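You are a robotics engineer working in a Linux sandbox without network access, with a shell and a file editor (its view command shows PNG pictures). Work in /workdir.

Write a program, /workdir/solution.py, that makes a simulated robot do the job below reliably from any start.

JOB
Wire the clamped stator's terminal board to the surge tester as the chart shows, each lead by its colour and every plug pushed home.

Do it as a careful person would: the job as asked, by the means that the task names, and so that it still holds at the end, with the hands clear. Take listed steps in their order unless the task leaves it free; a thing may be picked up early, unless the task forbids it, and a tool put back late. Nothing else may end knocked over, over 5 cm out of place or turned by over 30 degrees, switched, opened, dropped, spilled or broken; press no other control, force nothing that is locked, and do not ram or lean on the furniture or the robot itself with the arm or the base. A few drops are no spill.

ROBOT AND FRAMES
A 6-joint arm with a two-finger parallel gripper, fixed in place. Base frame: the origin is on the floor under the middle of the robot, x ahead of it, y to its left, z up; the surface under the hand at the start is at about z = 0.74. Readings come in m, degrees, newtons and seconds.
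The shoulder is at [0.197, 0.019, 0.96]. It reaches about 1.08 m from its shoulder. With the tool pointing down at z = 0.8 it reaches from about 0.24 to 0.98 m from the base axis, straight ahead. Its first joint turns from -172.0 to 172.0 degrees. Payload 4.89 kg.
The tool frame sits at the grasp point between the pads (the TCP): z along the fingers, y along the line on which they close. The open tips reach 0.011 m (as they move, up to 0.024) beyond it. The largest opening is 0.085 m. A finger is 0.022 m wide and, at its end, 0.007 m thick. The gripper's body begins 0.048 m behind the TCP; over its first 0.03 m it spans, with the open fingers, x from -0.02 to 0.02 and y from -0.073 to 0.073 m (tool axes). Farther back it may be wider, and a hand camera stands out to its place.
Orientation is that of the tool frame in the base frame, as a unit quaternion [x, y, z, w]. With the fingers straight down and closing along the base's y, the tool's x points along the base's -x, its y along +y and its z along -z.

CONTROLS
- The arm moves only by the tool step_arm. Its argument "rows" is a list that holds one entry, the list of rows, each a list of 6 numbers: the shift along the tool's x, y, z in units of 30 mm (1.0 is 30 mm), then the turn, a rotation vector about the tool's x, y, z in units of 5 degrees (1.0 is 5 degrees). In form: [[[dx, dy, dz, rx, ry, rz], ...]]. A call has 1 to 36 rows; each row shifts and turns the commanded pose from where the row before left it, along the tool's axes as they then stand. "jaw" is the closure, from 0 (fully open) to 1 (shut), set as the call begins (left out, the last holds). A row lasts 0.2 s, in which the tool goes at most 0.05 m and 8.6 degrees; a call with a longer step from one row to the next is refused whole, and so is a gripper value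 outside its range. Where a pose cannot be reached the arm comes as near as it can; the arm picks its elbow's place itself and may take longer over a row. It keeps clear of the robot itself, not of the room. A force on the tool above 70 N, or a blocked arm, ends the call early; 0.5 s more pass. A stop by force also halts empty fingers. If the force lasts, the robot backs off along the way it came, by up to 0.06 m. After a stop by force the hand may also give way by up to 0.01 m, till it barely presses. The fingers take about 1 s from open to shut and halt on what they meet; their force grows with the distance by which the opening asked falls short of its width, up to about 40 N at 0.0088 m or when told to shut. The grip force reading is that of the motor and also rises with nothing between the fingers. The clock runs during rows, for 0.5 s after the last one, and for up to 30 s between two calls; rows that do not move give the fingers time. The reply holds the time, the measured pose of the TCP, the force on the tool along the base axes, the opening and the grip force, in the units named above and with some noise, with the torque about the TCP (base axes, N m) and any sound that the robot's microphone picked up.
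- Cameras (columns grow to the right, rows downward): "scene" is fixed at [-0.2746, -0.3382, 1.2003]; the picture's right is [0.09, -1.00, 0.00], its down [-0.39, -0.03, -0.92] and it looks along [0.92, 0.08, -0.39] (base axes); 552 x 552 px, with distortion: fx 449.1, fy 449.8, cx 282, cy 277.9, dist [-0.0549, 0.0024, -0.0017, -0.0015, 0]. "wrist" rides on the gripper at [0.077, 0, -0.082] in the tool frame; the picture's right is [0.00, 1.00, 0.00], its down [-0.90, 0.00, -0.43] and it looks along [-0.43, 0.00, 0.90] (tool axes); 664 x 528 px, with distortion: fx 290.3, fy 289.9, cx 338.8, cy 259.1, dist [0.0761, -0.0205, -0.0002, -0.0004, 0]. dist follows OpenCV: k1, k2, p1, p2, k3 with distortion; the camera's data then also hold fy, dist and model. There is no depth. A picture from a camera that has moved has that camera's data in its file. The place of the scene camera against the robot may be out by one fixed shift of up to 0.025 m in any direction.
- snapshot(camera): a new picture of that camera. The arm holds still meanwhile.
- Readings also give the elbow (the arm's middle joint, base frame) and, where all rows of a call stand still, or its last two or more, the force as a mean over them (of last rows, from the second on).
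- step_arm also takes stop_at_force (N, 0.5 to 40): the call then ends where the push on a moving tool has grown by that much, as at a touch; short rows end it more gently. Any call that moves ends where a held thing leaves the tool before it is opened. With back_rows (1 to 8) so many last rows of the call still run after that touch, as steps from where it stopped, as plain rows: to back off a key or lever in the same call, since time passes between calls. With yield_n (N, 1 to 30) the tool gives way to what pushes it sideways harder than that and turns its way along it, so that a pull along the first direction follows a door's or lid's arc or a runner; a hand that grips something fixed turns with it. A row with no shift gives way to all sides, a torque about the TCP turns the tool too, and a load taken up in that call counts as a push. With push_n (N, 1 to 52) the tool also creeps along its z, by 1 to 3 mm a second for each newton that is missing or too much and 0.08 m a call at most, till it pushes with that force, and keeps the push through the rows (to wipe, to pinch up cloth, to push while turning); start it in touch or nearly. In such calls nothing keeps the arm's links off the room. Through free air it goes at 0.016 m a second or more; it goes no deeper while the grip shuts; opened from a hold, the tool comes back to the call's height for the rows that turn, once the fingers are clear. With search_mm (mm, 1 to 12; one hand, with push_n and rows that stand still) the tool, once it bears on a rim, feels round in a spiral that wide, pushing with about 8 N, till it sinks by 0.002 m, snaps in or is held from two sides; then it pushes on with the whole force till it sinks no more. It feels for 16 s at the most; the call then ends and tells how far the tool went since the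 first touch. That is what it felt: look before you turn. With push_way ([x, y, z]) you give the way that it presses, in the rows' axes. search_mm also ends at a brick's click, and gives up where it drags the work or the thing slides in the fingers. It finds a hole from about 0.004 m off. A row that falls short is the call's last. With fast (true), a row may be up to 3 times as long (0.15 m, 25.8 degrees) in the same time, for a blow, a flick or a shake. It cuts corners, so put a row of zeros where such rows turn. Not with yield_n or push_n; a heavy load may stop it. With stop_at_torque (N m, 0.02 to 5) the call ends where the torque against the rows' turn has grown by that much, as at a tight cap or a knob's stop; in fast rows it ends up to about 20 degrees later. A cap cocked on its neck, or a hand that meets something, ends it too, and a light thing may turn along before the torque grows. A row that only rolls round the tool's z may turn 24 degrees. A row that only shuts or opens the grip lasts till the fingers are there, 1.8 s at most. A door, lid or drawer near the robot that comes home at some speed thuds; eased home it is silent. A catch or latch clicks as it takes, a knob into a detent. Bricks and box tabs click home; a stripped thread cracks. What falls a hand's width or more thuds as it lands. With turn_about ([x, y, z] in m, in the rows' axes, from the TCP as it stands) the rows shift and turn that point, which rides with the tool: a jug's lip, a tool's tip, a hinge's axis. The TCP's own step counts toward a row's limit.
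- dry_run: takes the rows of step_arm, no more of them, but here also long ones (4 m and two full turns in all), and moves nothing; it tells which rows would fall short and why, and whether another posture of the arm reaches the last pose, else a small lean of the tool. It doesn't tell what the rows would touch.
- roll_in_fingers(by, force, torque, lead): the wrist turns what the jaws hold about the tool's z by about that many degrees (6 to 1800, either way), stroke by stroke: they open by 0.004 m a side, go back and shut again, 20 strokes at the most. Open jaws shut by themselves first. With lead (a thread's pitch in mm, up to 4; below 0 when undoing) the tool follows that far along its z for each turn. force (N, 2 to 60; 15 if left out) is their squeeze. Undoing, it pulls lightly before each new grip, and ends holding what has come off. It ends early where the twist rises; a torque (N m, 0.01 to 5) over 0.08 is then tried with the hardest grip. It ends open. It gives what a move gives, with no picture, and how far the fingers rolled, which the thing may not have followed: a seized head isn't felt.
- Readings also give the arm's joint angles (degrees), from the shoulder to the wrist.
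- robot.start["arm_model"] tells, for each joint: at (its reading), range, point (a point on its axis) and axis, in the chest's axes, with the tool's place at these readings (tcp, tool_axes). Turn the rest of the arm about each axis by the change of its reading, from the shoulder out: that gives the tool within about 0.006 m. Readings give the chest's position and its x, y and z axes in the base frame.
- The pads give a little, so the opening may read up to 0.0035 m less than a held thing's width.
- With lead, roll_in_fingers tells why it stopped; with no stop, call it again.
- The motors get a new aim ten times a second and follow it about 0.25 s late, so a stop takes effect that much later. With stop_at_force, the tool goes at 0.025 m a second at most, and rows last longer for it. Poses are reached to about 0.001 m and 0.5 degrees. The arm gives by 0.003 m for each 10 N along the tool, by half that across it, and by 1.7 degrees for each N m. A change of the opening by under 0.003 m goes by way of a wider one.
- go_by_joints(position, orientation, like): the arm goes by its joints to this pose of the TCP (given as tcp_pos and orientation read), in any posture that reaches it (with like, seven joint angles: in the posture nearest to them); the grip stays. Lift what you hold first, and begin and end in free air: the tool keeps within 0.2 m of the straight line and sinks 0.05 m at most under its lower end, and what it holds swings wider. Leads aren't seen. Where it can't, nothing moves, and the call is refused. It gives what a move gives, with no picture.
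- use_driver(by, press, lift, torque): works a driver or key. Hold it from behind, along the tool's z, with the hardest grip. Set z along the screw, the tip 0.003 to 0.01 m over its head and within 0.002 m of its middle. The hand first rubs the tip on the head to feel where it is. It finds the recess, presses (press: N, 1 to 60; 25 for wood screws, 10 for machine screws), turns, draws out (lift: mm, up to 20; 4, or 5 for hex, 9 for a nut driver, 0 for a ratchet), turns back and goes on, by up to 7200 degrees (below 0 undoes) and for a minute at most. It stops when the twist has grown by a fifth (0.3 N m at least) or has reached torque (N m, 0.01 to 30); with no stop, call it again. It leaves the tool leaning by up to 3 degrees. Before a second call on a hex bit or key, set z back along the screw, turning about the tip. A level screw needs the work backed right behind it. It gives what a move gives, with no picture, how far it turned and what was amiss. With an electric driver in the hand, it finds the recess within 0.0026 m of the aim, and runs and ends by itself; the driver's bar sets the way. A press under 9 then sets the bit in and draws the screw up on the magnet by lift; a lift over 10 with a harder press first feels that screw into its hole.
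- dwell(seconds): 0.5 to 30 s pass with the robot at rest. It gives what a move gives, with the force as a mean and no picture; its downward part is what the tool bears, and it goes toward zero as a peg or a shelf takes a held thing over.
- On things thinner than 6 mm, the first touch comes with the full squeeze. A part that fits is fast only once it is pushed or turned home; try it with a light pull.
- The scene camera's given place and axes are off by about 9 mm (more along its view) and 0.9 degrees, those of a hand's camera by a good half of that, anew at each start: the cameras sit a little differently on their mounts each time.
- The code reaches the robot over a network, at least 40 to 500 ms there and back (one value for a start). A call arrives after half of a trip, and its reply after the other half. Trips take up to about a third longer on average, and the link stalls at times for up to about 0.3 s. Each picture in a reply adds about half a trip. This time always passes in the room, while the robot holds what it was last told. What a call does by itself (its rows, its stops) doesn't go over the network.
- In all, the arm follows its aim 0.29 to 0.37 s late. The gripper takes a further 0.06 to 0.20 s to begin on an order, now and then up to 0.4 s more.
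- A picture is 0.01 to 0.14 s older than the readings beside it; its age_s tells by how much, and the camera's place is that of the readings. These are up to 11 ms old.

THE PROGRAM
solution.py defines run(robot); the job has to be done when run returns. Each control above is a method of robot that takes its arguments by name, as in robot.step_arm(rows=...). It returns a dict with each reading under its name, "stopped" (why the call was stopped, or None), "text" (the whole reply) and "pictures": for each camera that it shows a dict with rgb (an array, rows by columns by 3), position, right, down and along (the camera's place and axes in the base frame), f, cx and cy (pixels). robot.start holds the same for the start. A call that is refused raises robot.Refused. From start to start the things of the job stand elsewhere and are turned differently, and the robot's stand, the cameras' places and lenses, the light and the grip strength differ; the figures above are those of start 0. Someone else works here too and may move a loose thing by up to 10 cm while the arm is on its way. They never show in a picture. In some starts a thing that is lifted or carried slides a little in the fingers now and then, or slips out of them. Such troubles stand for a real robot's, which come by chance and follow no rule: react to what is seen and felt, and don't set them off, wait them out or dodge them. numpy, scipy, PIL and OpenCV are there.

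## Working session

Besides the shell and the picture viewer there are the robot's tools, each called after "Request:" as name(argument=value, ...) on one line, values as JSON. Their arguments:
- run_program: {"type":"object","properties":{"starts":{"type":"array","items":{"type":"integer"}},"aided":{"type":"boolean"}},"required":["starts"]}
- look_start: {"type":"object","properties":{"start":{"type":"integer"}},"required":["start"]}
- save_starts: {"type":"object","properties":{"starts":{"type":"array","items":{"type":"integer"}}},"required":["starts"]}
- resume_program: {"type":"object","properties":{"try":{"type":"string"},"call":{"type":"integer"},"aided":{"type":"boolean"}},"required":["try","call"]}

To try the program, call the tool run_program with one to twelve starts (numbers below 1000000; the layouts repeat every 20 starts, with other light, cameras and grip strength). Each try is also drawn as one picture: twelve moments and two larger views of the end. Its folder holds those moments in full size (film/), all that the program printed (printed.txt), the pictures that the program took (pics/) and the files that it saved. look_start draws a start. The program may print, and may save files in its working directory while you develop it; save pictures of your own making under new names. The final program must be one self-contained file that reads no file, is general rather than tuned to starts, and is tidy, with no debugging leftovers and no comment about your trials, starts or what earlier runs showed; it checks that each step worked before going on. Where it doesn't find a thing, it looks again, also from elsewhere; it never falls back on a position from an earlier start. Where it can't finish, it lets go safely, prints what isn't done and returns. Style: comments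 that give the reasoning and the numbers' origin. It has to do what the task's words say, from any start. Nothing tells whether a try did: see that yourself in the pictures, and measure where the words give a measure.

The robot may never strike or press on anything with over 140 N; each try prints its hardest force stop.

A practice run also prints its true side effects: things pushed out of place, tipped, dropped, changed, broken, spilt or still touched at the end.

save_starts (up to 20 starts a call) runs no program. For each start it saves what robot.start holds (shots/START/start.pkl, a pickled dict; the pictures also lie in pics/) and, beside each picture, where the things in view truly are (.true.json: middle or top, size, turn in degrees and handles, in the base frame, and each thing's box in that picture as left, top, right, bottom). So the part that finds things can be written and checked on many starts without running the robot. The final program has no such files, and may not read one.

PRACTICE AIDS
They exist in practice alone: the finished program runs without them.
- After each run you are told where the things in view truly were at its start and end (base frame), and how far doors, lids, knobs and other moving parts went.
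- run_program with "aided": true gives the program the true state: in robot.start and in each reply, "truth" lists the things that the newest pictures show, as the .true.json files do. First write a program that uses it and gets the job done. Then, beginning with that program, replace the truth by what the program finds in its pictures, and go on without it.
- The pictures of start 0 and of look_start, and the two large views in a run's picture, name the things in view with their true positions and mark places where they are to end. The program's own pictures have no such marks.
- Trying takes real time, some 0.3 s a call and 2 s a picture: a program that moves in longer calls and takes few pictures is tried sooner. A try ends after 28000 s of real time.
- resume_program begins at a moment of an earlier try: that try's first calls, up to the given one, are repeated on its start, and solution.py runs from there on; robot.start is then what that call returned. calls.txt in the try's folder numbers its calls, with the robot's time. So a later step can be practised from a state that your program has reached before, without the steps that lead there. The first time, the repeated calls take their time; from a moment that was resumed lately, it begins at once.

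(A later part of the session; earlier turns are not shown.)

```bash
cd /workdir && cat src/a_head.py src/b_arm.py
```

```text
import numpy as np
import cv2
from scipy.optimize import least_squares, linear_sum_assignment
from scipy.spatial.transform import Rotation as Rot

UP = np.array([0.0, 0.0, 1.0])


def unit(v):
    v = np.asarray(v, float)
    return v / np.linalg.norm(v, axis=-1, keepdims=True)


def heading(angle):
    """Level unit vector at this angle (radians) from the base's x."""
    return np.array([np.cos(angle), np.sin(angle), 0.0])


def bearing(v):
    return np.arctan2(v[1], v[0])


def wrap(angle):
    return (angle + np.pi) % (2 * np.pi) - np.pi


class View:
    """One picture and its camera.  `mount` (shift, rotation vector; camera axes) corrects the given place."""

    def __init__(self, pic, mount=np.zeros(6)):
        self.rgb = pic["rgb"]
        # For finding edges: colour counts three times, so that a shadow's rim is not taken for a thing's.
        self.tones = cv2.GaussianBlur(self.rgb.astype(np.float32), (0, 0), 0.7)
        self.tones += 2 * (self.tones - self.tones.mean(2, keepdims=True))
        self.K = np.array([[pic["f"], 0, pic["cx"]], [0, pic.get("fy", pic["f"]), pic["cy"]], [0, 0, 1.0]])
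        self.dist = np.array(pic.get("dist", np.zeros(5)), float)
        self.given_pos = np.array(pic["position"], float)
        self.given_axes = Rot.from_matrix(np.array([pic["right"], pic["down"], pic["along"]], float).T).as_matrix()
        self.set_mount(mount)

    def set_mount(self, mount):
        self.pos = self.given_pos + self.given_axes @ mount[:3]
        self.axes = self.given_axes @ Rot.from_rotvec(mount[3:]).as_matrix()

    def project(self, points):
        """Pixels of base-frame points; those behind or far beside the lens land outside the picture."""
        q = (np.asarray(points, float) - self.pos) @ self.axes
        depth = np.maximum(q[..., 2], 1e-4)
        x, y = q[..., 0] / depth, q[..., 1] / depth
        k1, k2, p1, p2, k3 = self.dist
        r2 = np.minimum(x * x + y * y, 2.5)
        gain = 1 + r2 * (k1 + r2 * (k2 + r2 * k3))
        xd = x * gain + 2 * p1 * x * y + p2 * (r2 + 2 * x * x)
        yd = y * gain + p1 * (r2 + 2 * y * y) + 2 * p2 * x * y
        uv = np.stack([self.K[0, 0] * xd + self.K[0, 2], self.K[1, 1] * yd + self.K[1, 2]], -1)
        return np.where((q[..., 2:] > 1e-3) & (x * x + y * y < 2.5)[..., None], uv, -1000.0)

    def rays(self, pixels):
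        n = cv2.undistortPoints(np.array(pixels, float).reshape(-1, 1, 2), self.K, self.dist).reshape(-1, 2)
        return unit(np.c_[n, np.ones(len(n))] @ self.axes.T)

    def on_plane(self, pixels, z):
        r = self.rays(pixels)
        return self.pos + r * ((z - self.pos[2]) / r[:, 2])[:, None]

    def inside(self, uv, margin=2):
        h, w = self.rgb.shape[:2]
        return (uv[..., 0] > margin) & (uv[..., 0] < w - 1 - margin) & (uv[..., 1] > margin) & (uv[..., 1] < h - 1 - margin)


def sample(image, uv):
    """Bilinear values of an image at pixels of any array shape."""
    flat = np.asarray(uv, np.float32).reshape(-1, 2)
    n = len(flat)
    block = np.zeros((-(-n // 1024) * 1024, 2), np.float32)   # remap takes at most 32767 a side
    block[:n] = flat
    out = cv2.remap(image, block.reshape(-1, 1024, 2), None, cv2.INTER_LINEAR, borderMode=cv2.BORDER_REPLICATE)
    return out.reshape((-1,) + image.shape[2:])[:n].reshape(np.shape(uv)[:-1] + image.shape[2:])

# ---------------------------------------------------------------- the arm

class Trouble(Exception):
    """A step did not work; the text says what was seen or felt."""


def tool_axes(yaw, tilt, roll):
    """Tool axes (columns) with the fingers leaning out along `yaw` by `tilt` from straight down (radians).

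    With roll 0 the hand camera hangs below the leaning hand, with roll pi it rides on top."""
    return (Rot.from_euler("ZY", [yaw, np.pi - tilt]) * Rot.from_euler("z", roll)).as_matrix()


class Kinematics:
    """The arm's joints in closed form, with link sizes from robot.start["arm_model"].

    The elbow is always up; the wrist has two postures.  Turned over (`sense` -1), its housings stand above a hand
    that leans outward, well clear of the bench.  The plain posture (`sense` 1) reaches up to 0.2 m farther."""

    def __init__(self, start, sense):
        self.sense = sense
        model = start["arm_model"]
        point, axis = np.array(model["point"]), np.array(model["axis"])
        side = axis[1]
        self.base = point[0] + np.array(start["chest position"])
        self.upper, self.fore = (np.linalg.norm(np.cross(v, side)) for v in (point[3] - point[1], point[4] - point[3]))
        self.offset = (point[5] - point[0]) @ side
        self.wrist = (point[5] - point[6]) @ axis[5]
        self.tool = (np.array(model["tcp"]) - point[5]) @ axis[6]
        # 3 degrees off every end stop; the elbow stays bent, but not so far that the hand meets the upper arm,
        # and the wrist stays off its singular pose.
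        self.limits = np.radians(np.array(model["range"])[[0, 1, 3, 4, 5, 6]] + [3, -3])
        self.limits[0, 1] = np.radians(90)
        self.limits[2] = np.radians([12, 137])
        self.limits[4] = np.sort(np.radians([20, 160]) * sense)

    def joints(self, pos, R):
        """Joint angles for many poses at once; nan where a pose is out of reach."""
        pos, R = np.atleast_2d(pos), np.reshape(R, (-1, 3, 3))
        z = R[:, :, 2]
        d = pos - self.tool * z - self.base
        with np.errstate(invalid="ignore"):
            q1 = np.arctan2(d[:, 1], d[:, 0]) - np.arcsin(self.offset / np.hypot(d[:, 0], d[:, 1]))
            out = np.c_[np.cos(q1), np.sin(q1), 0 * q1]
            side = np.cross(UP, out)
            link = unit(np.cross(z, side))
            pitch = np.arctan2(-link[:, 2], (link * out).sum(1)) + np.pi * (self.sense < 0)
            link *= self.sense
            q5 = wrap(np.arctan2(-(z * side).sum(1), (z * np.cross(side, link)).sum(1)) + np.pi / 2)
            q6 = np.arctan2((R[:, :, 1] * link).sum(1), -(R[:, :, 0] * link).sum(1))
            d = d - self.wrist * link
            a, b = (d * out).sum(1), d[:, 2]
            q3 = np.arccos((a * a + b * b - self.upper ** 2 - self.fore ** 2) / (2 * self.upper * self.fore))
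            q2 = np.arctan2(a, b) - np.arctan2(self.fore * np.sin(q3), self.upper + self.fore * np.cos(q3))
        return np.c_[q1, q2, q3, q2 + q3 - pitch, q5, q6]

    def within(self, q):
        """Whether the joints are in range and the upper arm stays off the mast behind the robot's right shoulder."""
        mast = np.interp(q[:, 1], np.radians([30, 40, 50, 60]), np.radians([-107, -113, -126, -145]))
        return ((q > self.limits[:, 0]) & (q < self.limits[:, 1])).all(-1) & (q[:, 0] > mast)

    def forward(self, q):
        """Tool places, tool axes and points along the forearm and wrist for rows of joint angles."""
        q1, q2, q3, q4, q5, q6 = np.atleast_2d(q).T[:, :, None]
        out = np.c_[np.cos(q1), np.sin(q1), 0 * q1]
        side = np.cross(UP, out)
        elbow = self.base + self.upper * (out * np.sin(q2) + UP * np.cos(q2))
        first = elbow + self.fore * (out * np.sin(q2 + q3) + UP * np.cos(q2 + q3))
        link = out * np.cos(q2 + q3 - q4) - UP * np.sin(q2 + q3 - q4)
        second = first + self.offset * side + self.wrist * link
        z = np.cross(side, link) * np.sin(q5) + side * np.cos(q5)
        x = -link * np.cos(q6) - np.cross(z, link) * np.sin(q6)
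        links = np.stack([(elbow + first) / 2, first, first + self.offset * side, second], 1)
        return second + self.tool * z, np.stack([x, np.cross(z, x), z], 2), links


def hand_balls(opening):
    """The hand as balls (x, y, z, radius) in the tool frame, from the gripper's data and its outline in the scene picture."""
    half = opening / 2
    balls = [(0, 0, z, 0.039) for z in (-0.125, -0.16, -0.2)] + [(0.083, 0, -0.096, 0.021), (0, 0, -0.068, 0.02)]
    for s in (-1, 1):
        balls += [(x, s * (half + 0.0035), z, 0.0035) for x in (-0.0075, 0.0075) for z in (0.0205, 0.005)]
        balls += [(x, s * (half + 0.014), -0.018, 0.009) for x in (-0.006, 0.006)]
        balls += [(0, s * (half * 0.6 + 0.032), -0.042, 0.016), (0, s * 0.052, -0.075, 0.018), (0, s * 0.025, -0.075, 0.02)]
        balls += [(-0.045, s * 0.008, z, 0.013) for z in (-0.095, -0.115)]
    return np.array(balls)


def hand_in_picture(view, pose, opening):
    """Mask of the pixels that the fingers and the palm cover."""
    mask = np.zeros(view.rgb.shape[:2], np.uint8)
    half = opening / 2
    tip = 0.0245 - 0.0135 * (opening / 0.085) ** 2
    # Boxes (x, y from, y to, z from, z to) round the pad, the finger's links and the palm.
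    for x, y0, y1, z0, z1 in ((0.012, half - 0.0005, half + 0.009, tip - 0.04, tip + 0.001),
                              (0.010, half + 0.005, half + 0.020, tip - 0.045, tip - 0.014),
                              (0.019, half + 0.001, half + 0.028, -0.07, tip - 0.040),
                              (0.019, 0.5 * half - 0.003, 0.075, -0.07, tip - 0.056),
                              (0.015, -0.001, 0.075, -0.07, -0.052)):
        for s in (-1, 1):
            corners = np.array([(a, s * b, c) for a in (-x, x) for b in np.linspace(y0, y1, 5) for c in np.linspace(z0, z1, 5)])
            uv = view.project(pose[0] + corners @ pose[1].T)
            cv2.fillConvexPoly(mask, cv2.convexHull(uv[uv[:, 0] > -999].astype(np.int32)), 255)
    return mask


def between(a, b):
    """Poses at most 1 cm and 3 degrees apart on the straight way from pose a to pose b."""
    turn = Rot.from_matrix(a[1].T @ b[1]).as_rotvec()
    n = int(max(np.linalg.norm(b[0] - a[0]) / 0.01, np.linalg.norm(turn) / np.radians(3))) + 1
    return [(a[0] + (b[0] - a[0]) * f, a[1] @ Rot.from_rotvec(turn * f).as_matrix()) for f in np.arange(1, n + 1) / n]


class Arm:
    """Moves the tool along paths of poses (place, axes) and keeps the newest reading."""

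    def __init__(self, robot):
        self.robot = robot
        self.postures = [Kinematics(robot.start, sense) for sense in (-1, 1)]
        self.kin = self.postures[int(robot.start["joint angles"][5] > 0)]
        self.mount = np.zeros(6)
        self.take(robot.start)
        self.aim = self.pose

    def take(self, reading):
        self.reading = reading
        self.pose = (np.array(reading["tcp_pos"], float), Rot.from_quat(reading["orientation"]).as_matrix())
        self.width = reading["width"]
        self.force = np.array(reading.get("mean force", reading["wrist_force"]), float)
        self.text = reading["text"]

    def look(self):
        view = View(self.robot.snapshot(camera="wrist")["pictures"]["wrist"], self.mount)
        view.hand = hand_in_picture(view, self.pose, self.width)
        return view

    def send(self, rows, **options):
        self.take(self.robot.step_arm(rows=[[[float(v) for v in row] for row in rows]], **options))
        return bool(self.reading["stopped"]) or "out of reach" in self.text

    def follow(self, path, step=0.042, settle=1, opening=None, **options):
        """Run through the poses, `step` metres a row.  Returns whether the arm got to the end."""
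        path = [self.aim] + list(path)
        places = np.array([p for p, _ in path])
        turns = Rot.from_matrix(np.array([R for _, R in path]))
        effort = np.maximum(np.linalg.norm(np.diff(places, axis=0), axis=1) / step,
                            (turns[:-1].inv() * turns[1:]).magnitude() / np.radians(8))
        marks = np.r_[0, np.cumsum(effort + 1e-9)]
        # A short last row lets the lagging arm catch up.
        stops = np.linspace(0, marks[-1], int(np.ceil(marks[-1])) + 1)[1:]
        if len(stops) > 2:
            stops = np.r_[stops[:-1], marks[-1] - 0.3, marks[-1]]
        rows, (here, axes) = [], self.aim
        for stop in stops:
            k = min(np.searchsorted(marks, stop), len(marks) - 1) - 1
            f = (stop - marks[k]) / (marks[k + 1] - marks[k])
            place = places[k] + (places[k + 1] - places[k]) * f
            new = (turns[k] * Rot.from_rotvec((turns[k].inv() * turns[k + 1]).as_rotvec() * f)).as_matrix()
            rows.append(np.r_[axes.T @ (place - here) / 0.03, np.degrees(Rot.from_matrix(axes.T @ new).as_rotvec()) / 5])
            here, axes = place, new
        rows += [np.zeros(6)] * settle
        if opening is not None:
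            options["jaw"] = 1 - opening / 0.085
        for part in np.array_split(rows, -(-len(rows) // 36)):
            if self.send(part, **options):
                self.aim = self.pose
                return False
        self.aim = path[-1]
        return True

    def go(self, place, axes=None, **options):
        return self.follow(between(self.aim, (place, self.aim[1] if axes is None else axes)), **options)

    def trim(self):
        """At rest in free air, take the measured pose as the one that the next rows start from."""
        self.aim = self.pose

    def grip(self, opening):
        self.send([np.zeros(6)], jaw=1 - opening / 0.085)

    def go_by_joints(self, place, axes, kin):
        like = np.insert(np.degrees(kin.joints(place, axes)[0]), 2, 0)
        self.take(self.robot.go_by_joints(position=place.tolist(), orientation=Rot.from_matrix(axes).as_quat().tolist(),
                                          like=like.tolist()))
        self.aim, self.kin = self.pose, self.postures[int(self.reading["joint angles"][5] > 0)]
```

```bash
cd /workdir && cat src/c_sockets.py src/d_bench.py src/e_chart.py
```

```text
# ---------------------------------------------------------------- sockets

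ROW_PITCH, COLUMN_PITCH, RING_RADIUS = 0.052, 0.044, 0.013
# Socket places on a panel as (away from the reader, to the reader's left), in reading order.
GRID = np.array([[r * ROW_PITCH, c * COLUMN_PITCH] for r in (0.5, -0.5) for c in (1, 0, -1)])


def grid_points(panel):
    """The six sockets of a panel given as (x, y, z, yaw)."""
    away, left = heading(panel[3]), heading(panel[3] + np.pi / 2)
    return panel[:3] + GRID[:, :1] * away + GRID[:, 1:] * left


def ring_centre(view, point, reach=0.003):
    """Pixel of the middle of the socket ring near `point`, from the ring's rim, or None."""
    image = view.rgb.astype(np.float32)
    angles = np.linspace(0, 2 * np.pi, 48, endpoint=False)
    spokes = np.c_[np.cos(angles), np.sin(angles), np.zeros(48)]
    centre = np.array(point, float)
    for span in (reach + 0.001, 0.002):
        radii = RING_RADIUS + np.arange(-span, span + 1e-9, 0.0002)
        uv = view.project(centre + spokes[:, None] * radii[None, :, None])
        if not view.inside(uv).all():
            return None
        slope = np.linalg.norm(np.gradient(cv2.GaussianBlur(sample(image, uv), (0, 0), sigmaX=1.5, sigmaY=0.01), axis=1), axis=2)
        weight = np.maximum(slope - 0.5 * slope.max(1, keepdims=True), 0) + 1e-9
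        weight *= np.abs(radii[None] - radii[slope.argmax(1)][:, None]) < 0.0012
        found = (weight * radii).sum(1) / weight.sum(1)
        A = np.c_[spokes[:, :2], np.ones(48)]
        w = np.ones(48)
        for _ in range(8):
            fit = np.linalg.lstsq(A * w[:, None], found * w, rcond=None)[0]
            miss = A @ fit - found
            w = 1 / np.sqrt(1 + (miss / 0.0003) ** 2)
        centre[:2] += fit[:2]
    if np.mean(np.abs(miss) < 0.0005) < 0.75 or abs(fit[2] - RING_RADIUS) > 0.0012:
        return None
    return view.project(centre)


def calibrate(sightings, panels):
    """Fit the hand camera's mount and both panels to ring pixels (view, panel number, socket, pixel)."""
    views = list({id(s[0]): s[0] for s in sightings}.values())
    groups = [(v, np.array([s[1] * 6 + s[2] for s in sightings if s[0] is v]),
               np.array([s[3] for s in sightings if s[0] is v])) for v in views]

    def misses(x):
        points = np.vstack([grid_points(x[6:10]), grid_points(x[10:14])])
        out = []
        for view, index, pixels in groups:
            view.set_mount(x[:6])
            out.append((view.project(points[index]) - pixels).ravel())
        # The mount is out by some 5 mm and half a degree; this only steadies what the views leave open.
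        return np.concatenate(out + [x[:3] / 0.02, x[3:6] / 0.035])

    fit = least_squares(misses, np.r_[np.zeros(6), panels[0], panels[1]], loss="soft_l1", f_scale=0.5, x_scale=0.01)
    rest = misses(fit.x)[:-6]
    return fit.x[:6], [fit.x[6:10], fit.x[10:14]], float(np.sqrt(np.mean(rest ** 2)))


def disc_kernel(inner, outer, cell):
    n = int(outer / cell) + 1
    r = np.hypot(*np.mgrid[-n:n + 1, -n:n + 1]) * cell
    kernel = ((r >= inner) & (r <= outer)).astype(np.float32)
    return kernel / kernel.sum()


def find_panels(view, z, base):
    """Likely places (x, y, z, yaw) of the stator board and of the tester, best first: grids of six discs at height z."""
    cell = 0.002
    xs, ys = np.arange(-0.7, 1.0, cell), np.arange(-1.0, 1.0, cell)
    plane = np.dstack([*np.meshgrid(xs, ys, indexing="ij"), np.full((len(xs), len(ys)), z)])
    uv = view.project(plane)
    top = np.log(sample(view.rgb.astype(np.float32), uv) + 12)
    # Colour counts double against brightness, since glare and shade change the brightness most.
    top += top - top.mean(2, keepdims=True)
    disc, around = disc_kernel(0.004, 0.010, cell), disc_kernel(0.015, 0.018, cell)
    mean = cv2.filter2D(top, -1, disc)
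    spread = np.sqrt(np.maximum(cv2.filter2D(top * top, -1, disc) - mean * mean, 0).sum(2))
    response = (np.linalg.norm(mean - cv2.filter2D(top, -1, around), axis=2) - 1.5 * spread) * view.inside(uv, 8)
    peaks = (response > 0.08) & (response == cv2.dilate(response, np.ones((11, 11))))
    spots, tints = plane[peaks][:, :2], mean[peaks]
    tints -= tints.mean(1, keepdims=True)
    found = {"board": [], "tester": []}
    gaps = np.linalg.norm(spots[:, None] - spots[None], axis=2)
    for i, j in zip(*np.nonzero(np.abs(gaps / (2 * COLUMN_PITCH) - 1) < 0.07)):
        yaw = bearing(spots[i] - spots[j]) - np.pi / 2
        # The labels are printed for a reader on the robot's side of the bench.
        if heading(yaw)[:2] @ (spots[i] - base[:2]) < 0:
            continue
        for row in (-0.5, 0.5):
            panel = np.r_[(spots[i] + spots[j]) / 2 + heading(yaw)[:2] * row * ROW_PITCH, z, yaw]
            offsets = np.linalg.norm(grid_points(panel)[:, None, :2] - spots[None], axis=2)
            hit = offsets.min(1) < 0.005
            if hit.sum() < 5:
                continue
            colours = tints[offsets.argmin(1)[hit]]
            if colours.std(0).max() > 0.45:
                found["tester"].append((hit.sum() - 100 * offsets.min(1)[hit].mean(), panel))
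            elif np.median(colours[:, 0] - colours[:, 2]) > 0.4:   # six brass rings
                found["board"].append((hit.sum() - 100 * offsets.min(1)[hit].mean(), panel))
    return [[panel for _, panel in sorted(found[k], key=lambda f: -f[0])] for k in ("board", "tester")]


def side_by_side(boards, testers):
    """The first board and tester that face the same way within a lead's span of each other, or None."""
    for board in boards:
        for tester in testers:
            apart = board[:3] - tester[:3]
            if abs(wrap(board[3] - tester[3])) < 0.2 and abs(apart @ heading(board[3])) < 0.04 and 0.14 < np.linalg.norm(apart) < 0.3:
                return [board, tester]
    return None

# ---------------------------------------------------------------- the bench

PANEL_HEIGHT = 0.0405   # of both socket panels over the table, by triangulation and by touch


class Bench:
    """The fixed things, in a frame between the two panels: u away from the reader, v to the left, h over the table."""

    def __init__(self, panels):
        self.sockets = np.vstack([grid_points(p) for p in panels])
        self.yaw = bearing(heading(panels[0][3]) + heading(panels[1][3]))
        self.away, self.left = heading(self.yaw), heading(self.yaw + np.pi / 2)
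        self.table = self.sockets[:, 2].mean() - PANEL_HEIGHT
        self.origin = np.r_[self.sockets[:, :2].mean(0), self.table]
        self.frame = np.array([self.away, self.left, UP])
        (bu, bv, _), (tu, tv, _) = (self.local(p[:3]) for p in panels)
        # Outlines (u from, u to, v from, v to, top) as triangulated from the hand camera, in metres from each panel.
        self.boxes = np.array([
            (bu - 0.062, bu + 0.062, bv - 0.079, bv + 0.079, PANEL_HEIGHT),   # terminal board
            (bu - 0.070, bu + 0.200, bv - 0.086, bv + 0.086, 0.007),          # its base plate
            (bu + 0.060, bu + 0.180, bv - 0.048, bv + 0.048, 0.098),          # stator and its tails
            (bu + 0.115, bu + 0.150, bv - 0.075, bv + 0.075, 0.090),          # clamps
            (tu - 0.062, tu + 0.062, tv - 0.079, tv + 0.079, PANEL_HEIGHT),   # tester's panel
            (tu + 0.060, tu + 0.182, tv - 0.079, tv + 0.079, 0.093),          # tester's housing
            *[(0.245 + 0.5 * h, 0.5, -0.25, 0.23, h + 0.06) for h in np.arange(0, 0.3, 0.06)]])   # leaning chart

    def local(self, points):
        return (np.asarray(points) - self.origin) @ self.frame.T

    def at(self, u, v, h=0.0):
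        return self.origin + np.array([u, v, h]) @ self.frame

    def room(self, points, boxes=None):
        """Distance from points to the nearest fixed thing on the table."""
        boxes = self.boxes if boxes is None else boxes
        p = self.local(points)[..., None, :]
        du = np.maximum(boxes[:, 0] - p[..., 0], p[..., 0] - boxes[:, 1])
        dv = np.maximum(boxes[:, 2] - p[..., 1], p[..., 1] - boxes[:, 3])
        gaps = np.stack([du, dv, p[..., 2] - boxes[:, 4]], -1)
        return (np.linalg.norm(np.maximum(gaps, 0), axis=-1) + np.minimum(gaps.max(-1), 0)).min(-1)

    def hides(self, eye, points):
        """Whether a fixed thing stands between the eye and each point."""
        eye, way = self.local(eye), self.local(points) - self.local(eye)
        way[np.abs(way) < 1e-9] = 1e-9
        hidden = np.zeros(way.shape[:-1], bool)
        for u0, u1, v0, v1, top in self.boxes:
            a, b = ((np.array(corner) - eye) / way for corner in ((u0, v0, -1), (u1, v1, top)))
            hidden |= np.minimum(a, b).max(-1) < np.minimum(np.maximum(a, b).min(-1), 1)
        return hidden

# ---------------------------------------------------------------- colours and the chart

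COLOURS = ("red", "yellow", "blue", "green", "white", "black")


def ramp(x, low, high):
    return np.clip((x - low) / (high - low), 0, 1)


def likeness(rgb, ground):
    """How much each pixel looks like each lead's colour (0 to 1, last axis in the order of COLOURS).

    The four hues go by their excess over the other channels, which shade hardly changes; each ramp begins
    above what the bench's greys, the blue housing and the cream board give.  White and black go by
    brightness against `ground`."""
    r, g, b = np.moveaxis(np.asarray(rgb, np.float32), -1, 0)
    top = np.maximum(np.maximum(r, g), b) + 8
    plain = ramp((top - 8 - np.minimum(np.minimum(r, g), b)) / (top + 25), 0.26, 0.16)
    light = (r + g + b) / 3 / ground
    return np.stack([ramp((r - np.maximum(g, b)) / top, 0.15, 0.5),
                     ramp((np.minimum(r, g) - b) / top, 0.17, 0.48),
                     ramp((b - np.maximum(r, g)) / top, 0.2, 0.4),
                     ramp((g - np.maximum(r, b)) / top, 0.08, 0.3),
                     ramp(light, 1.08, 1.3) * plain,
                     ramp(light, 0.72, 0.52) * plain], -1)


def name_colours(six):
    """One colour name for each of six patches that show the six colours, and the worst patch's likeness."""
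    six = np.asarray(six, float)
    like = likeness(six, 0.62 * six.mean(1).max())
    index = linear_sum_assignment(-like)[1]
    return [COLOURS[i] for i in index], like[np.arange(6), index].min()


def read_chart(view, bench):
    """The colours of the chart's left and right group of six discs, each in reading order, or None."""
    smooth = cv2.GaussianBlur(view.rgb.astype(np.float32), (0, 0), 1.0)
    slope = np.linalg.norm(np.concatenate(np.gradient(smooth, axis=(0, 1)), -1), axis=-1)
    # The card stands behind the units and leans back; a rough plane is enough to tell rows, columns and roundness.
    foot, rise = bench.at(0.26, 0), unit(UP + 0.5 * bench.away)
    normal = np.cross(bench.left, rise)
    discs = []
    for limit in (6, 9, 4, 13):
        count, labels, stats, _ = cv2.connectedComponentsWithStats((slope < limit).astype(np.uint8), connectivity=4)
        for k in np.flatnonzero((stats[:, 4] > 120) & (stats[:, 4] < 4000)):
            pixels = np.argwhere(labels == k)[:, ::-1]
            rays = view.rays(pixels)
            on_card = view.pos + rays * ((foot - view.pos) @ normal / (rays @ normal))[:, None] - foot
            flat = np.c_[on_card @ -bench.left, on_card @ rise]
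            across = 4 * np.sqrt(np.linalg.eigvalsh(np.cov(flat.T)))
            filled = len(pixels) / (4 * np.pi * np.sqrt(np.linalg.det(np.cov(pixels.T))) + 1e-9)
            middle = flat.mean(0)
            if (filled > 0.975 and across[0] > max(0.025, 0.7 * across[1]) and across[1] < 0.07 and middle[1] > 0.03
                    and all(np.linalg.norm(middle - d[0]) > 0.02 for d in discs)):
                discs.append((middle, np.median(view.rgb[labels == k], axis=0)))
        if len(discs) >= 12:
            break
    if len(discs) != 12:
        return None
    discs.sort(key=lambda d: d[0][0])
    groups = []
    for group in (discs[:6], discs[6:]):
        group.sort(key=lambda d: -d[0][1])
        names, worst = name_colours([d[1] for row in (group[:3], group[3:]) for d in sorted(row, key=lambda d: d[0][0])])
        if worst < 0.4:
            return None
        groups.append(names)
    return groups
```

```bash
cd /workdir && cat src/f_plugs.py src/w_job.py
```

```text
# ---------------------------------------------------------------- plugs

# A plug as measured in close pictures, along its axis from the body's front face.
PIN, BODY, BOOT, RADIUS, PIN_RADIUS = 0.016, 0.032, 0.010, 0.0075, 0.002


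class Plug:
    """Middle of the body's front face and the way the pin points."""

    def __init__(self, colour, face, way, quality=0.0):
        self.colour, self.face, self.way, self.quality = colour, np.array(face, float), unit(way), quality

    def at(self, along):
        return self.face + self.way * along

    def gap(self, points):
        """Distance of points from the body's side, with the body thought as long as the whole plug."""
        along = np.clip((points - self.face) @ self.way, -BODY - BOOT, PIN / 2)
        return np.linalg.norm(points - self.face - along[..., None] * self.way, axis=-1) - RADIUS


class TopView:
    """A picture laid out on a level plane in the bench's frame, with each cell's likeness to the leads' colours."""

    CELL = 0.0015

    def __init__(self, view, bench, height, middle, reach):
        self.bench, self.height = bench, height
        steps = np.arange(-reach, reach, self.CELL)
        self.corner = bench.local(middle)[:2] - reach
        u, v = np.meshgrid(self.corner[0] + reach + steps, self.corner[1] + reach + steps, indexing="ij")
        self.points = bench.origin + np.dstack([u, v, np.full_like(u, height)]) @ bench.frame
        uv = view.project(self.points)
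        self.rgb = sample(view.rgb, uv)
        self.seen = view.inside(uv) & (sample(view.hand, uv) == 0) & ~bench.hides(view.pos, self.points)
        # The ground's brightness: a median over 6 cm, in which the thin leads do not count.
        grey = self.rgb.mean(2).astype(np.uint8)
        grey[~self.seen] = np.median(grey[self.seen]) if self.seen.any() else 0
        self.ground = cv2.medianBlur(grey, 41).astype(np.float32) + 1
        self.like = (likeness(self.rgb, self.ground) * self.seen[..., None]).astype(np.float32)

    def read(self, layer, points):
        cells = (self.bench.local(points)[..., :2] - self.corner) / self.CELL
        return sample(np.ascontiguousarray(layer, np.float32), cells[..., ::-1])

    def plugs(self, colour):
        """Rough poses of plugs of this colour that lie in the plane, best first."""
        like = np.ascontiguousarray(self.like[..., COLOURS.index(colour)])
        thick = cv2.filter2D(like, -1, disc_kernel(0, 0.0055, self.CELL))
        around = cv2.filter2D(like, -1, disc_kernel(0.020, 0.025, self.CELL))
        middles = self.points[(thick > 0.55) & (around < 0.45) & (thick > cv2.dilate(thick, np.ones((5, 5))) - 0.12)]
        if len(middles) == 0:
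            return []
        middles = middles[::len(middles) // 1500 + 1]
        tint = np.log(self.rgb.astype(np.float32) + 10)
        warm = tint[..., 0] - tint[..., 2]   # the brass pin is warmer than what lies beside it
        angles = np.radians(np.arange(0, 360, 10))
        ways = np.c_[np.cos(angles), np.sin(angles), 0 * angles]

        def mean(layer, along, across):
            """Mean over spots given in mm from the body's middle, for every middle and every way."""
            a, b = (m.reshape(-1, 1, 1) / 1000 for m in np.meshgrid(along, across))
            return self.read(layer, middles[:, None, None] + a * ways + b * np.cross(UP, ways)).mean(1)

        body = mean(like, (-13, -8, -3, 3, 8, 13), (-4.5, 0, 4.5))
        beside = mean(like, (-12, 0, 12), (-12.5, 12.5))
        ends = mean(like, (-23, 23), (-7, 7))
        tail = mean(like, (-23, -27), (0,)) - mean(like, (37, 40), (0,))
        pin = np.clip(mean(warm, (24, 27, 30), (0,)) - mean(warm, (24, 27, 30), (-6, 6)), -0.1, 0.4)
        score = body - 0.6 * beside - 0.6 * ends + 0.25 * tail + pin
        found = []
        for i in np.argsort(-score.max(1)):
            way = ways[score[i].argmax()]
            if score[i].max() > 0.9 and all(p.gap(middles[i]) > 0.005 for p in found):
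                found.append(Plug(colour, middles[i] + way * BODY / 2, way, score[i].max()))
        return found


# The outline as rows of (place along the axis, radius, rounding, way the end faces or 0 for a side, angle from the middle).
OUTLINE = np.array([(-s, RADIUS, 0, 0, a) for s in np.linspace(0.003, BODY - 0.004, 6) for a in (-90, 90)]
                   + [(s, PIN_RADIUS, 0, 0, a) for s in (0.008, 0.011) for a in (-90, 90)]
                   + [(-BODY - s, 0.0041 - 0.12 * s, 0, 0, a) for s in (0.004, 0.0075) for a in (-90, 90)]
                   + [(-0.0016, RADIUS - 0.0016, 0.0016, 1, a) for a in (-55, -42, -30, 30, 42, 55)]
                   + [(0.003 - BODY, RADIUS - 0.003, 0.003, -1, a) for a in (-80, -65, 65, 80)]
                   + [(PIN - 0.001, 0.0002, 0.001, 1, a) for a in (-20, 0, 20)])


def outline(face, way, eye):
    """Points on the outline of a plug, or of many, as seen from `eye`, and the outward normals there."""
    def dot(a, b):
        return (a * b).sum(-1, keepdims=True)

    along, radius, rounding, sense, angle = OUTLINE.T[:, :, None]
    face, way = face[..., None, :], way[..., None, :]
    middle = face + way * along
    near = eye - face - way * dot(eye - face, way)
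    distance = np.sqrt(dot(near, near))
    near = near / distance
    # A side's edge is where the sight line grazes it; of a rim, the half shows that reaches farther out.
    angle = np.where(sense == 0, np.sign(angle) * np.arccos(np.minimum(radius / distance, 0.9)), np.radians(angle))
    half = np.where(sense * dot(middle - eye, way) < 0, -1, 1)
    radial = half * near * np.cos(angle) + np.cross(way, near) * np.sin(angle)
    spot = middle + radius * radial
    normal = unit(np.cross(np.cross(way, radial), spot - eye) + 1e-12)
    normal = np.where(sense == 0, radial, normal * np.sign(dot(normal, radial + sense * way)))
    return spot + rounding * normal, normal


def fit_plug(views, guess, doubt, spans=(0.004, 0.0025, 0.0015)):
    """Fit a plug's pose to its edges in the pictures.  `doubt(face, way)` gives further misses that should be zero.

    The quality is the share of outline points that found an edge within 0.5 mm or 0.7 pixels."""
    across = unit(np.cross(guess.way, UP if abs(guess.way[2]) < 0.9 else heading(0)))
    turns = np.array([across, np.cross(guess.way, across)])

    def pose(x):
        return guess.face + x[:3], unit(guess.way + x[3:5] @ turns)

    x = np.zeros(6)   # shift, turn, and the pixels by which blur and shading move every edge outward
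    for span in spans:
        seen = []
        for view in views:
            points, normals = outline(*pose(x), view.pos)
            uv = view.project(points)
            out = view.project(points + 0.001 * normals) - uv
            per_mm = np.linalg.norm(out, axis=1)
            out /= per_mm[:, None] + 1e-9
            steps = np.arange(-1, 1.001, 0.04) * max(span * 1000 * np.median(per_mm), 2.5)
            line = uv[:, None] + out[:, None] * steps[None, :, None]
            change = sample(view.tones, line + 0.5 * out[:, None]) - sample(view.tones, line - 0.5 * out[:, None])
            slope = np.linalg.norm(change, axis=2)
            peak = (slope * np.exp(-0.7 * (steps / steps[-1]) ** 2)).argmax(1)
            weight = np.maximum(slope - 0.6 * slope[np.arange(len(peak)), peak][:, None], 0)
            weight *= np.abs(steps[None] - steps[peak][:, None]) < 1.5
            edge = uv + out * ((weight * steps).sum(1) / (weight.sum(1) + 1e-9))[:, None]
            use = view.inside(uv, 4) & (slope[np.arange(len(peak)), peak] > 3)
            seen.append((view, edge, out, use, np.maximum(0.7, 0.5 * per_mm)))

        def edge_misses(x):
            return np.concatenate([(((view.project(outline(*pose(x), view.pos)[0]) - edge) * out).sum(1) + x[5]) * use
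                                   for view, edge, out, use, _ in seen])

        def misses(x):
            m = edge_misses(x) / 0.35
            return np.r_[np.sign(m) * np.sqrt(4 * np.log1p(m * m / 4)), doubt(*pose(x)), x[5] / 0.2]

        x = least_squares(misses, x, x_scale=[0.001] * 3 + [0.03] * 2 + [0.3], max_nfev=12).x
    good = (np.abs(edge_misses(x)) < np.concatenate([s[4] for s in seen])) & np.concatenate([s[3] for s in seen])
    return Plug(guess.colour, *pose(x), good.mean())

# ---------------------------------------------------------------- getting about and looking

CAMERA = np.array([0.077, 0.0, -0.082])
SIGHT = unit([-0.24, 0.0, 0.97])   # in tool axes: the middle of that part of the picture which the fingers leave free


class Scout:
    """Moves the empty hand round the bench and looks."""

    def __init__(self, robot):
        self.robot, self.arm = robot, Arm(robot)
        self.base = self.arm.kin.base
        self.bench = None
        self.standing = {}   # socket: colour of the plug that is home in it

    def obstacles(self, half=0.008, top=BODY + BOOT + 0.003):
        """The fixed things and a box round every standing plug."""
        plugs = [(u - half, u + half, v - half, v + half, h + top) for u, v, h in self.bench.local(self.bench.sockets[list(self.standing)])]
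        return np.vstack([self.bench.boxes, np.reshape(plugs, (-1, 5))])

    def clearance(self, path, opening, kin=None, boxes=None):
        """For each pose the gap between hand or arm and the things on the bench; -1 where the arm cannot take the pose."""
        kin = kin or self.arm.kin
        places, axes = np.array([p for p, _ in path]), np.array([R for _, R in path])
        q = kin.joints(places, axes)
        good = kin.within(q)
        gaps = np.where(good, 1.0, -1.0)
        if self.bench is not None and good.any():
            balls = hand_balls(opening)
            points = np.concatenate([places[good, None] + np.einsum("nij,kj->nki", axes[good], balls[:, :3]), kin.forward(q[good])[2]], 1)
            radii = np.r_[balls[:, 3], [0.065] * 4]
            # The finger tips may come right down to the table, so they are not held against it.
            over_table = points[..., 2] - self.bench.table + np.where(radii < 0.005, 0.03, 0)
            gaps[good] = (np.minimum(self.bench.room(points, self.obstacles() if boxes is None else boxes), over_table) - radii).min(1)
        return gaps

    def passable(self, path, opening, gap, kin=None):
        """Whether the arm can run through all the poses, keeping this gap and with no joint passing its end stop."""
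        q = (kin or self.arm.kin).joints(np.array([p for p, _ in path]), np.array([R for _, R in path]))
        return np.abs(np.diff(q, axis=0)).max(initial=0) < 0.5 and self.clearance(path, opening, kin).min() > gap

    def swing(self, a, b):
        """Poses from a to b with every joint turning evenly, which keeps them all within their ranges."""
        kin = self.arm.kin
        qa, qb = kin.joints(*a)[0], kin.joints(*b)[0]
        if np.isnan(qa + qb).any():
            return between(a, b)
        n = int(np.abs(qb - qa).max() / np.radians(2)) + 2
        places, axes, _ = kin.forward(np.linspace(qa, qb, n + 1)[1:-1])
        return list(zip(places, axes)) + [b]

    def raised(self, pose, z):
        """The pose lifted towards height z, drawn in or out from the shoulder as far as the arm's reach asks."""
        inward = heading(bearing(self.base - pose[0]))
        for share in (1, 0.7, 0.4):
            for back in sorted(np.arange(-0.1, 0.2, 0.01), key=abs):
                lifted = (pose[0] + UP * share * max(z - pose[0][2], 0) + inward * back, pose[1])
                if self.clearance([lifted], 0.03)[0] > 0 and self.passable(between(pose, lifted), 0.03, -0.01):
                    return lifted
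        return pose

    def travel(self, goal, kin=None, opening=None, settle=2):
        """Take the empty hand to a pose, over the top of the leads that stand in the sockets."""
        arm = self.arm
        if kin not in (None, arm.kin):
            self.change_posture(kin, bearing(goal[0] - self.base))
        start = arm.aim
        table = self.bench.table if self.bench else 0.74
        for height in (0.17, 0.23, 0.30):
            a, b = self.raised(start, table + height), self.raised(goal, table + height)
            over = self.swing(a, b)
            if min(p[2] for p, _ in over) > table + 0.14 and self.clearance(over, 0.085).min() > 0.025:
                break
        if not arm.follow(between(start, a) + over + between(b, goal), opening=opening, settle=settle):
            raise Trouble(f"the arm was stopped on its way: {arm.reading['stopped'] or 'out of reach'}")
        arm.trim()

    def change_posture(self, kin, towards):
        """The wrist is turned over high above the table and near the base, where nothing stands."""
        towards = np.clip(towards, -1.2, 1.2)
        place = np.r_[self.base[:2], 1.13] + 0.45 * heading(towards)
        if self.bench:
            self.travel((place, tool_axes(towards, 0.5, np.pi - self.arm.kin.sense * 0.9)), settle=0)
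        self.arm.go_by_joints(place, tool_axes(towards, 0.5, np.pi - kin.sense * 0.9 if kin.sense > 0 else np.pi), kin)
        if self.arm.kin is not kin:
            raise Trouble("the wrist did not turn over")

    def viewpoint(self, target, distance, yaw=None, lean=0.25, roll=0.0):
        """The free pose nearest to one that looks at the target along `yaw`, `lean` from straight down."""
        yaw = bearing(target - self.base) if yaw is None else yaw
        poses, costs = [], []
        for farther in (0, 0.06, 0.12):
            for turn in np.radians([0, -15, 15, -30, 30, -50, 50, -75, 75, -110, 110]):
                for more in np.radians(np.arange(-24, 50, 6)):
                    sight = heading(yaw + turn) * np.sin(lean + more) - UP * np.cos(lean + more)
                    axes = Rot.from_rotvec(sight * roll).as_matrix() @ tool_axes(yaw + turn, lean + more + np.arcsin(-SIGHT[0]), np.pi)
                    poses.append((target - sight * (distance + farther) - axes @ CAMERA, axes))
                    costs.append(abs(more) + 0.4 * abs(turn) + 6 * farther)
        costs = np.where(self.clearance(poses, 0.085) > 0.03, costs, np.inf)
        if np.isinf(costs.min()):
            raise Trouble("no pose to look from")
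        return poses[costs.argmin()]

    def look_at(self, target, distance, **how):
        self.travel(self.viewpoint(target, distance, **how), opening=0.085)
        return self.arm.look()

    def survey(self):
        """Find both panels, then fit them and the hand camera's mount to views from several sides."""
        start, base, z = self.robot.start, self.base, 0.74 + PANEL_HEIGHT
        guesses = []
        for name in ("scene", "wrist"):
            boards, testers = find_panels(View(start["pictures"][name]), z, base)
            pair = side_by_side(boards, testers)
            if pair:
                guesses.insert(0, (pair[0][:3] + pair[1][:3]) / 2)
            guesses += [b[:3] for b in boards[:1]]
        own = bearing(self.arm.pose[0] - base)
        sweep = [np.r_[base[:2], z] + 0.55 * heading(np.clip(own + a, -1.5, 1.5)) for a in (0, 0.6, -0.6, 1.2, -1.2, 1.8)]
        self.change_posture(self.arm.postures[0], bearing((guesses + sweep)[0] - base))
        for guess in guesses[:1] + sweep:
            view = self.look_at(guess, 0.40)
            panels = side_by_side(*find_panels(view, z, base))
            if panels:
                break
        else:
            raise Trouble("the terminal board and the tester were not found")
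        self.bench = bench = Bench(panels)
        views = [view]
        for v, distance, turn, lean, roll in ((0.03, 0.24, -0.5, 0.3, -0.9), (-0.03, 0.24, 0.5, 0.3, 0.9), (0, 0.22, 0, 0.75, 0)):
            views.append(self.look_at(bench.at(0, v, PANEL_HEIGHT), distance, yaw=bench.yaw + turn, lean=lean, roll=roll))
        for reach in (0.006, 0.003, 0.002):
            sightings = [(view, p, i, ring_centre(view, point, reach))
                         for view in views for p in (0, 1) for i, point in enumerate(grid_points(panels[p]))]
            sightings = [s for s in sightings if s[3] is not None]
            self.arm.mount, panels, miss = calibrate(sightings, panels)
        self.bench = Bench(panels)
        note("survey", len(sightings), miss, self.arm.mount, panels)
        return views

    def colours_of_sockets(self, views):
        """The lead's colour for each of the twelve sockets, from the chart.  The tester's own rings tell which group is its."""
        bench = self.bench
        circle = 0.008 * np.array([heading(a) for a in np.linspace(0, 2 * np.pi, 24)])
        rings = np.array([np.median(sample(view.rgb, view.project(bench.sockets[6:, None] + circle)), axis=1) for view in views])
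        # Glare only adds light, so each ring is taken from the view in which it is darkest but one.
        rings = name_colours(rings[np.argsort(rings.sum(2), axis=0)[1], np.arange(6)])[0]
        for distance, turn, lean in ((0.38, 0, 0.9), (0.33, 0.3, 1.0), (0.43, -0.3, 0.8), (0.30, 0, 0.8)):
            groups = read_chart(self.look_at(bench.at(0.28, 0, 0.12), distance, yaw=bench.yaw + turn, lean=lean), bench)
            if groups:
                return groups[1] + groups[0] if groups[0] == rings != groups[1] else groups[0] + groups[1]
        raise Trouble("the chart could not be read")
```

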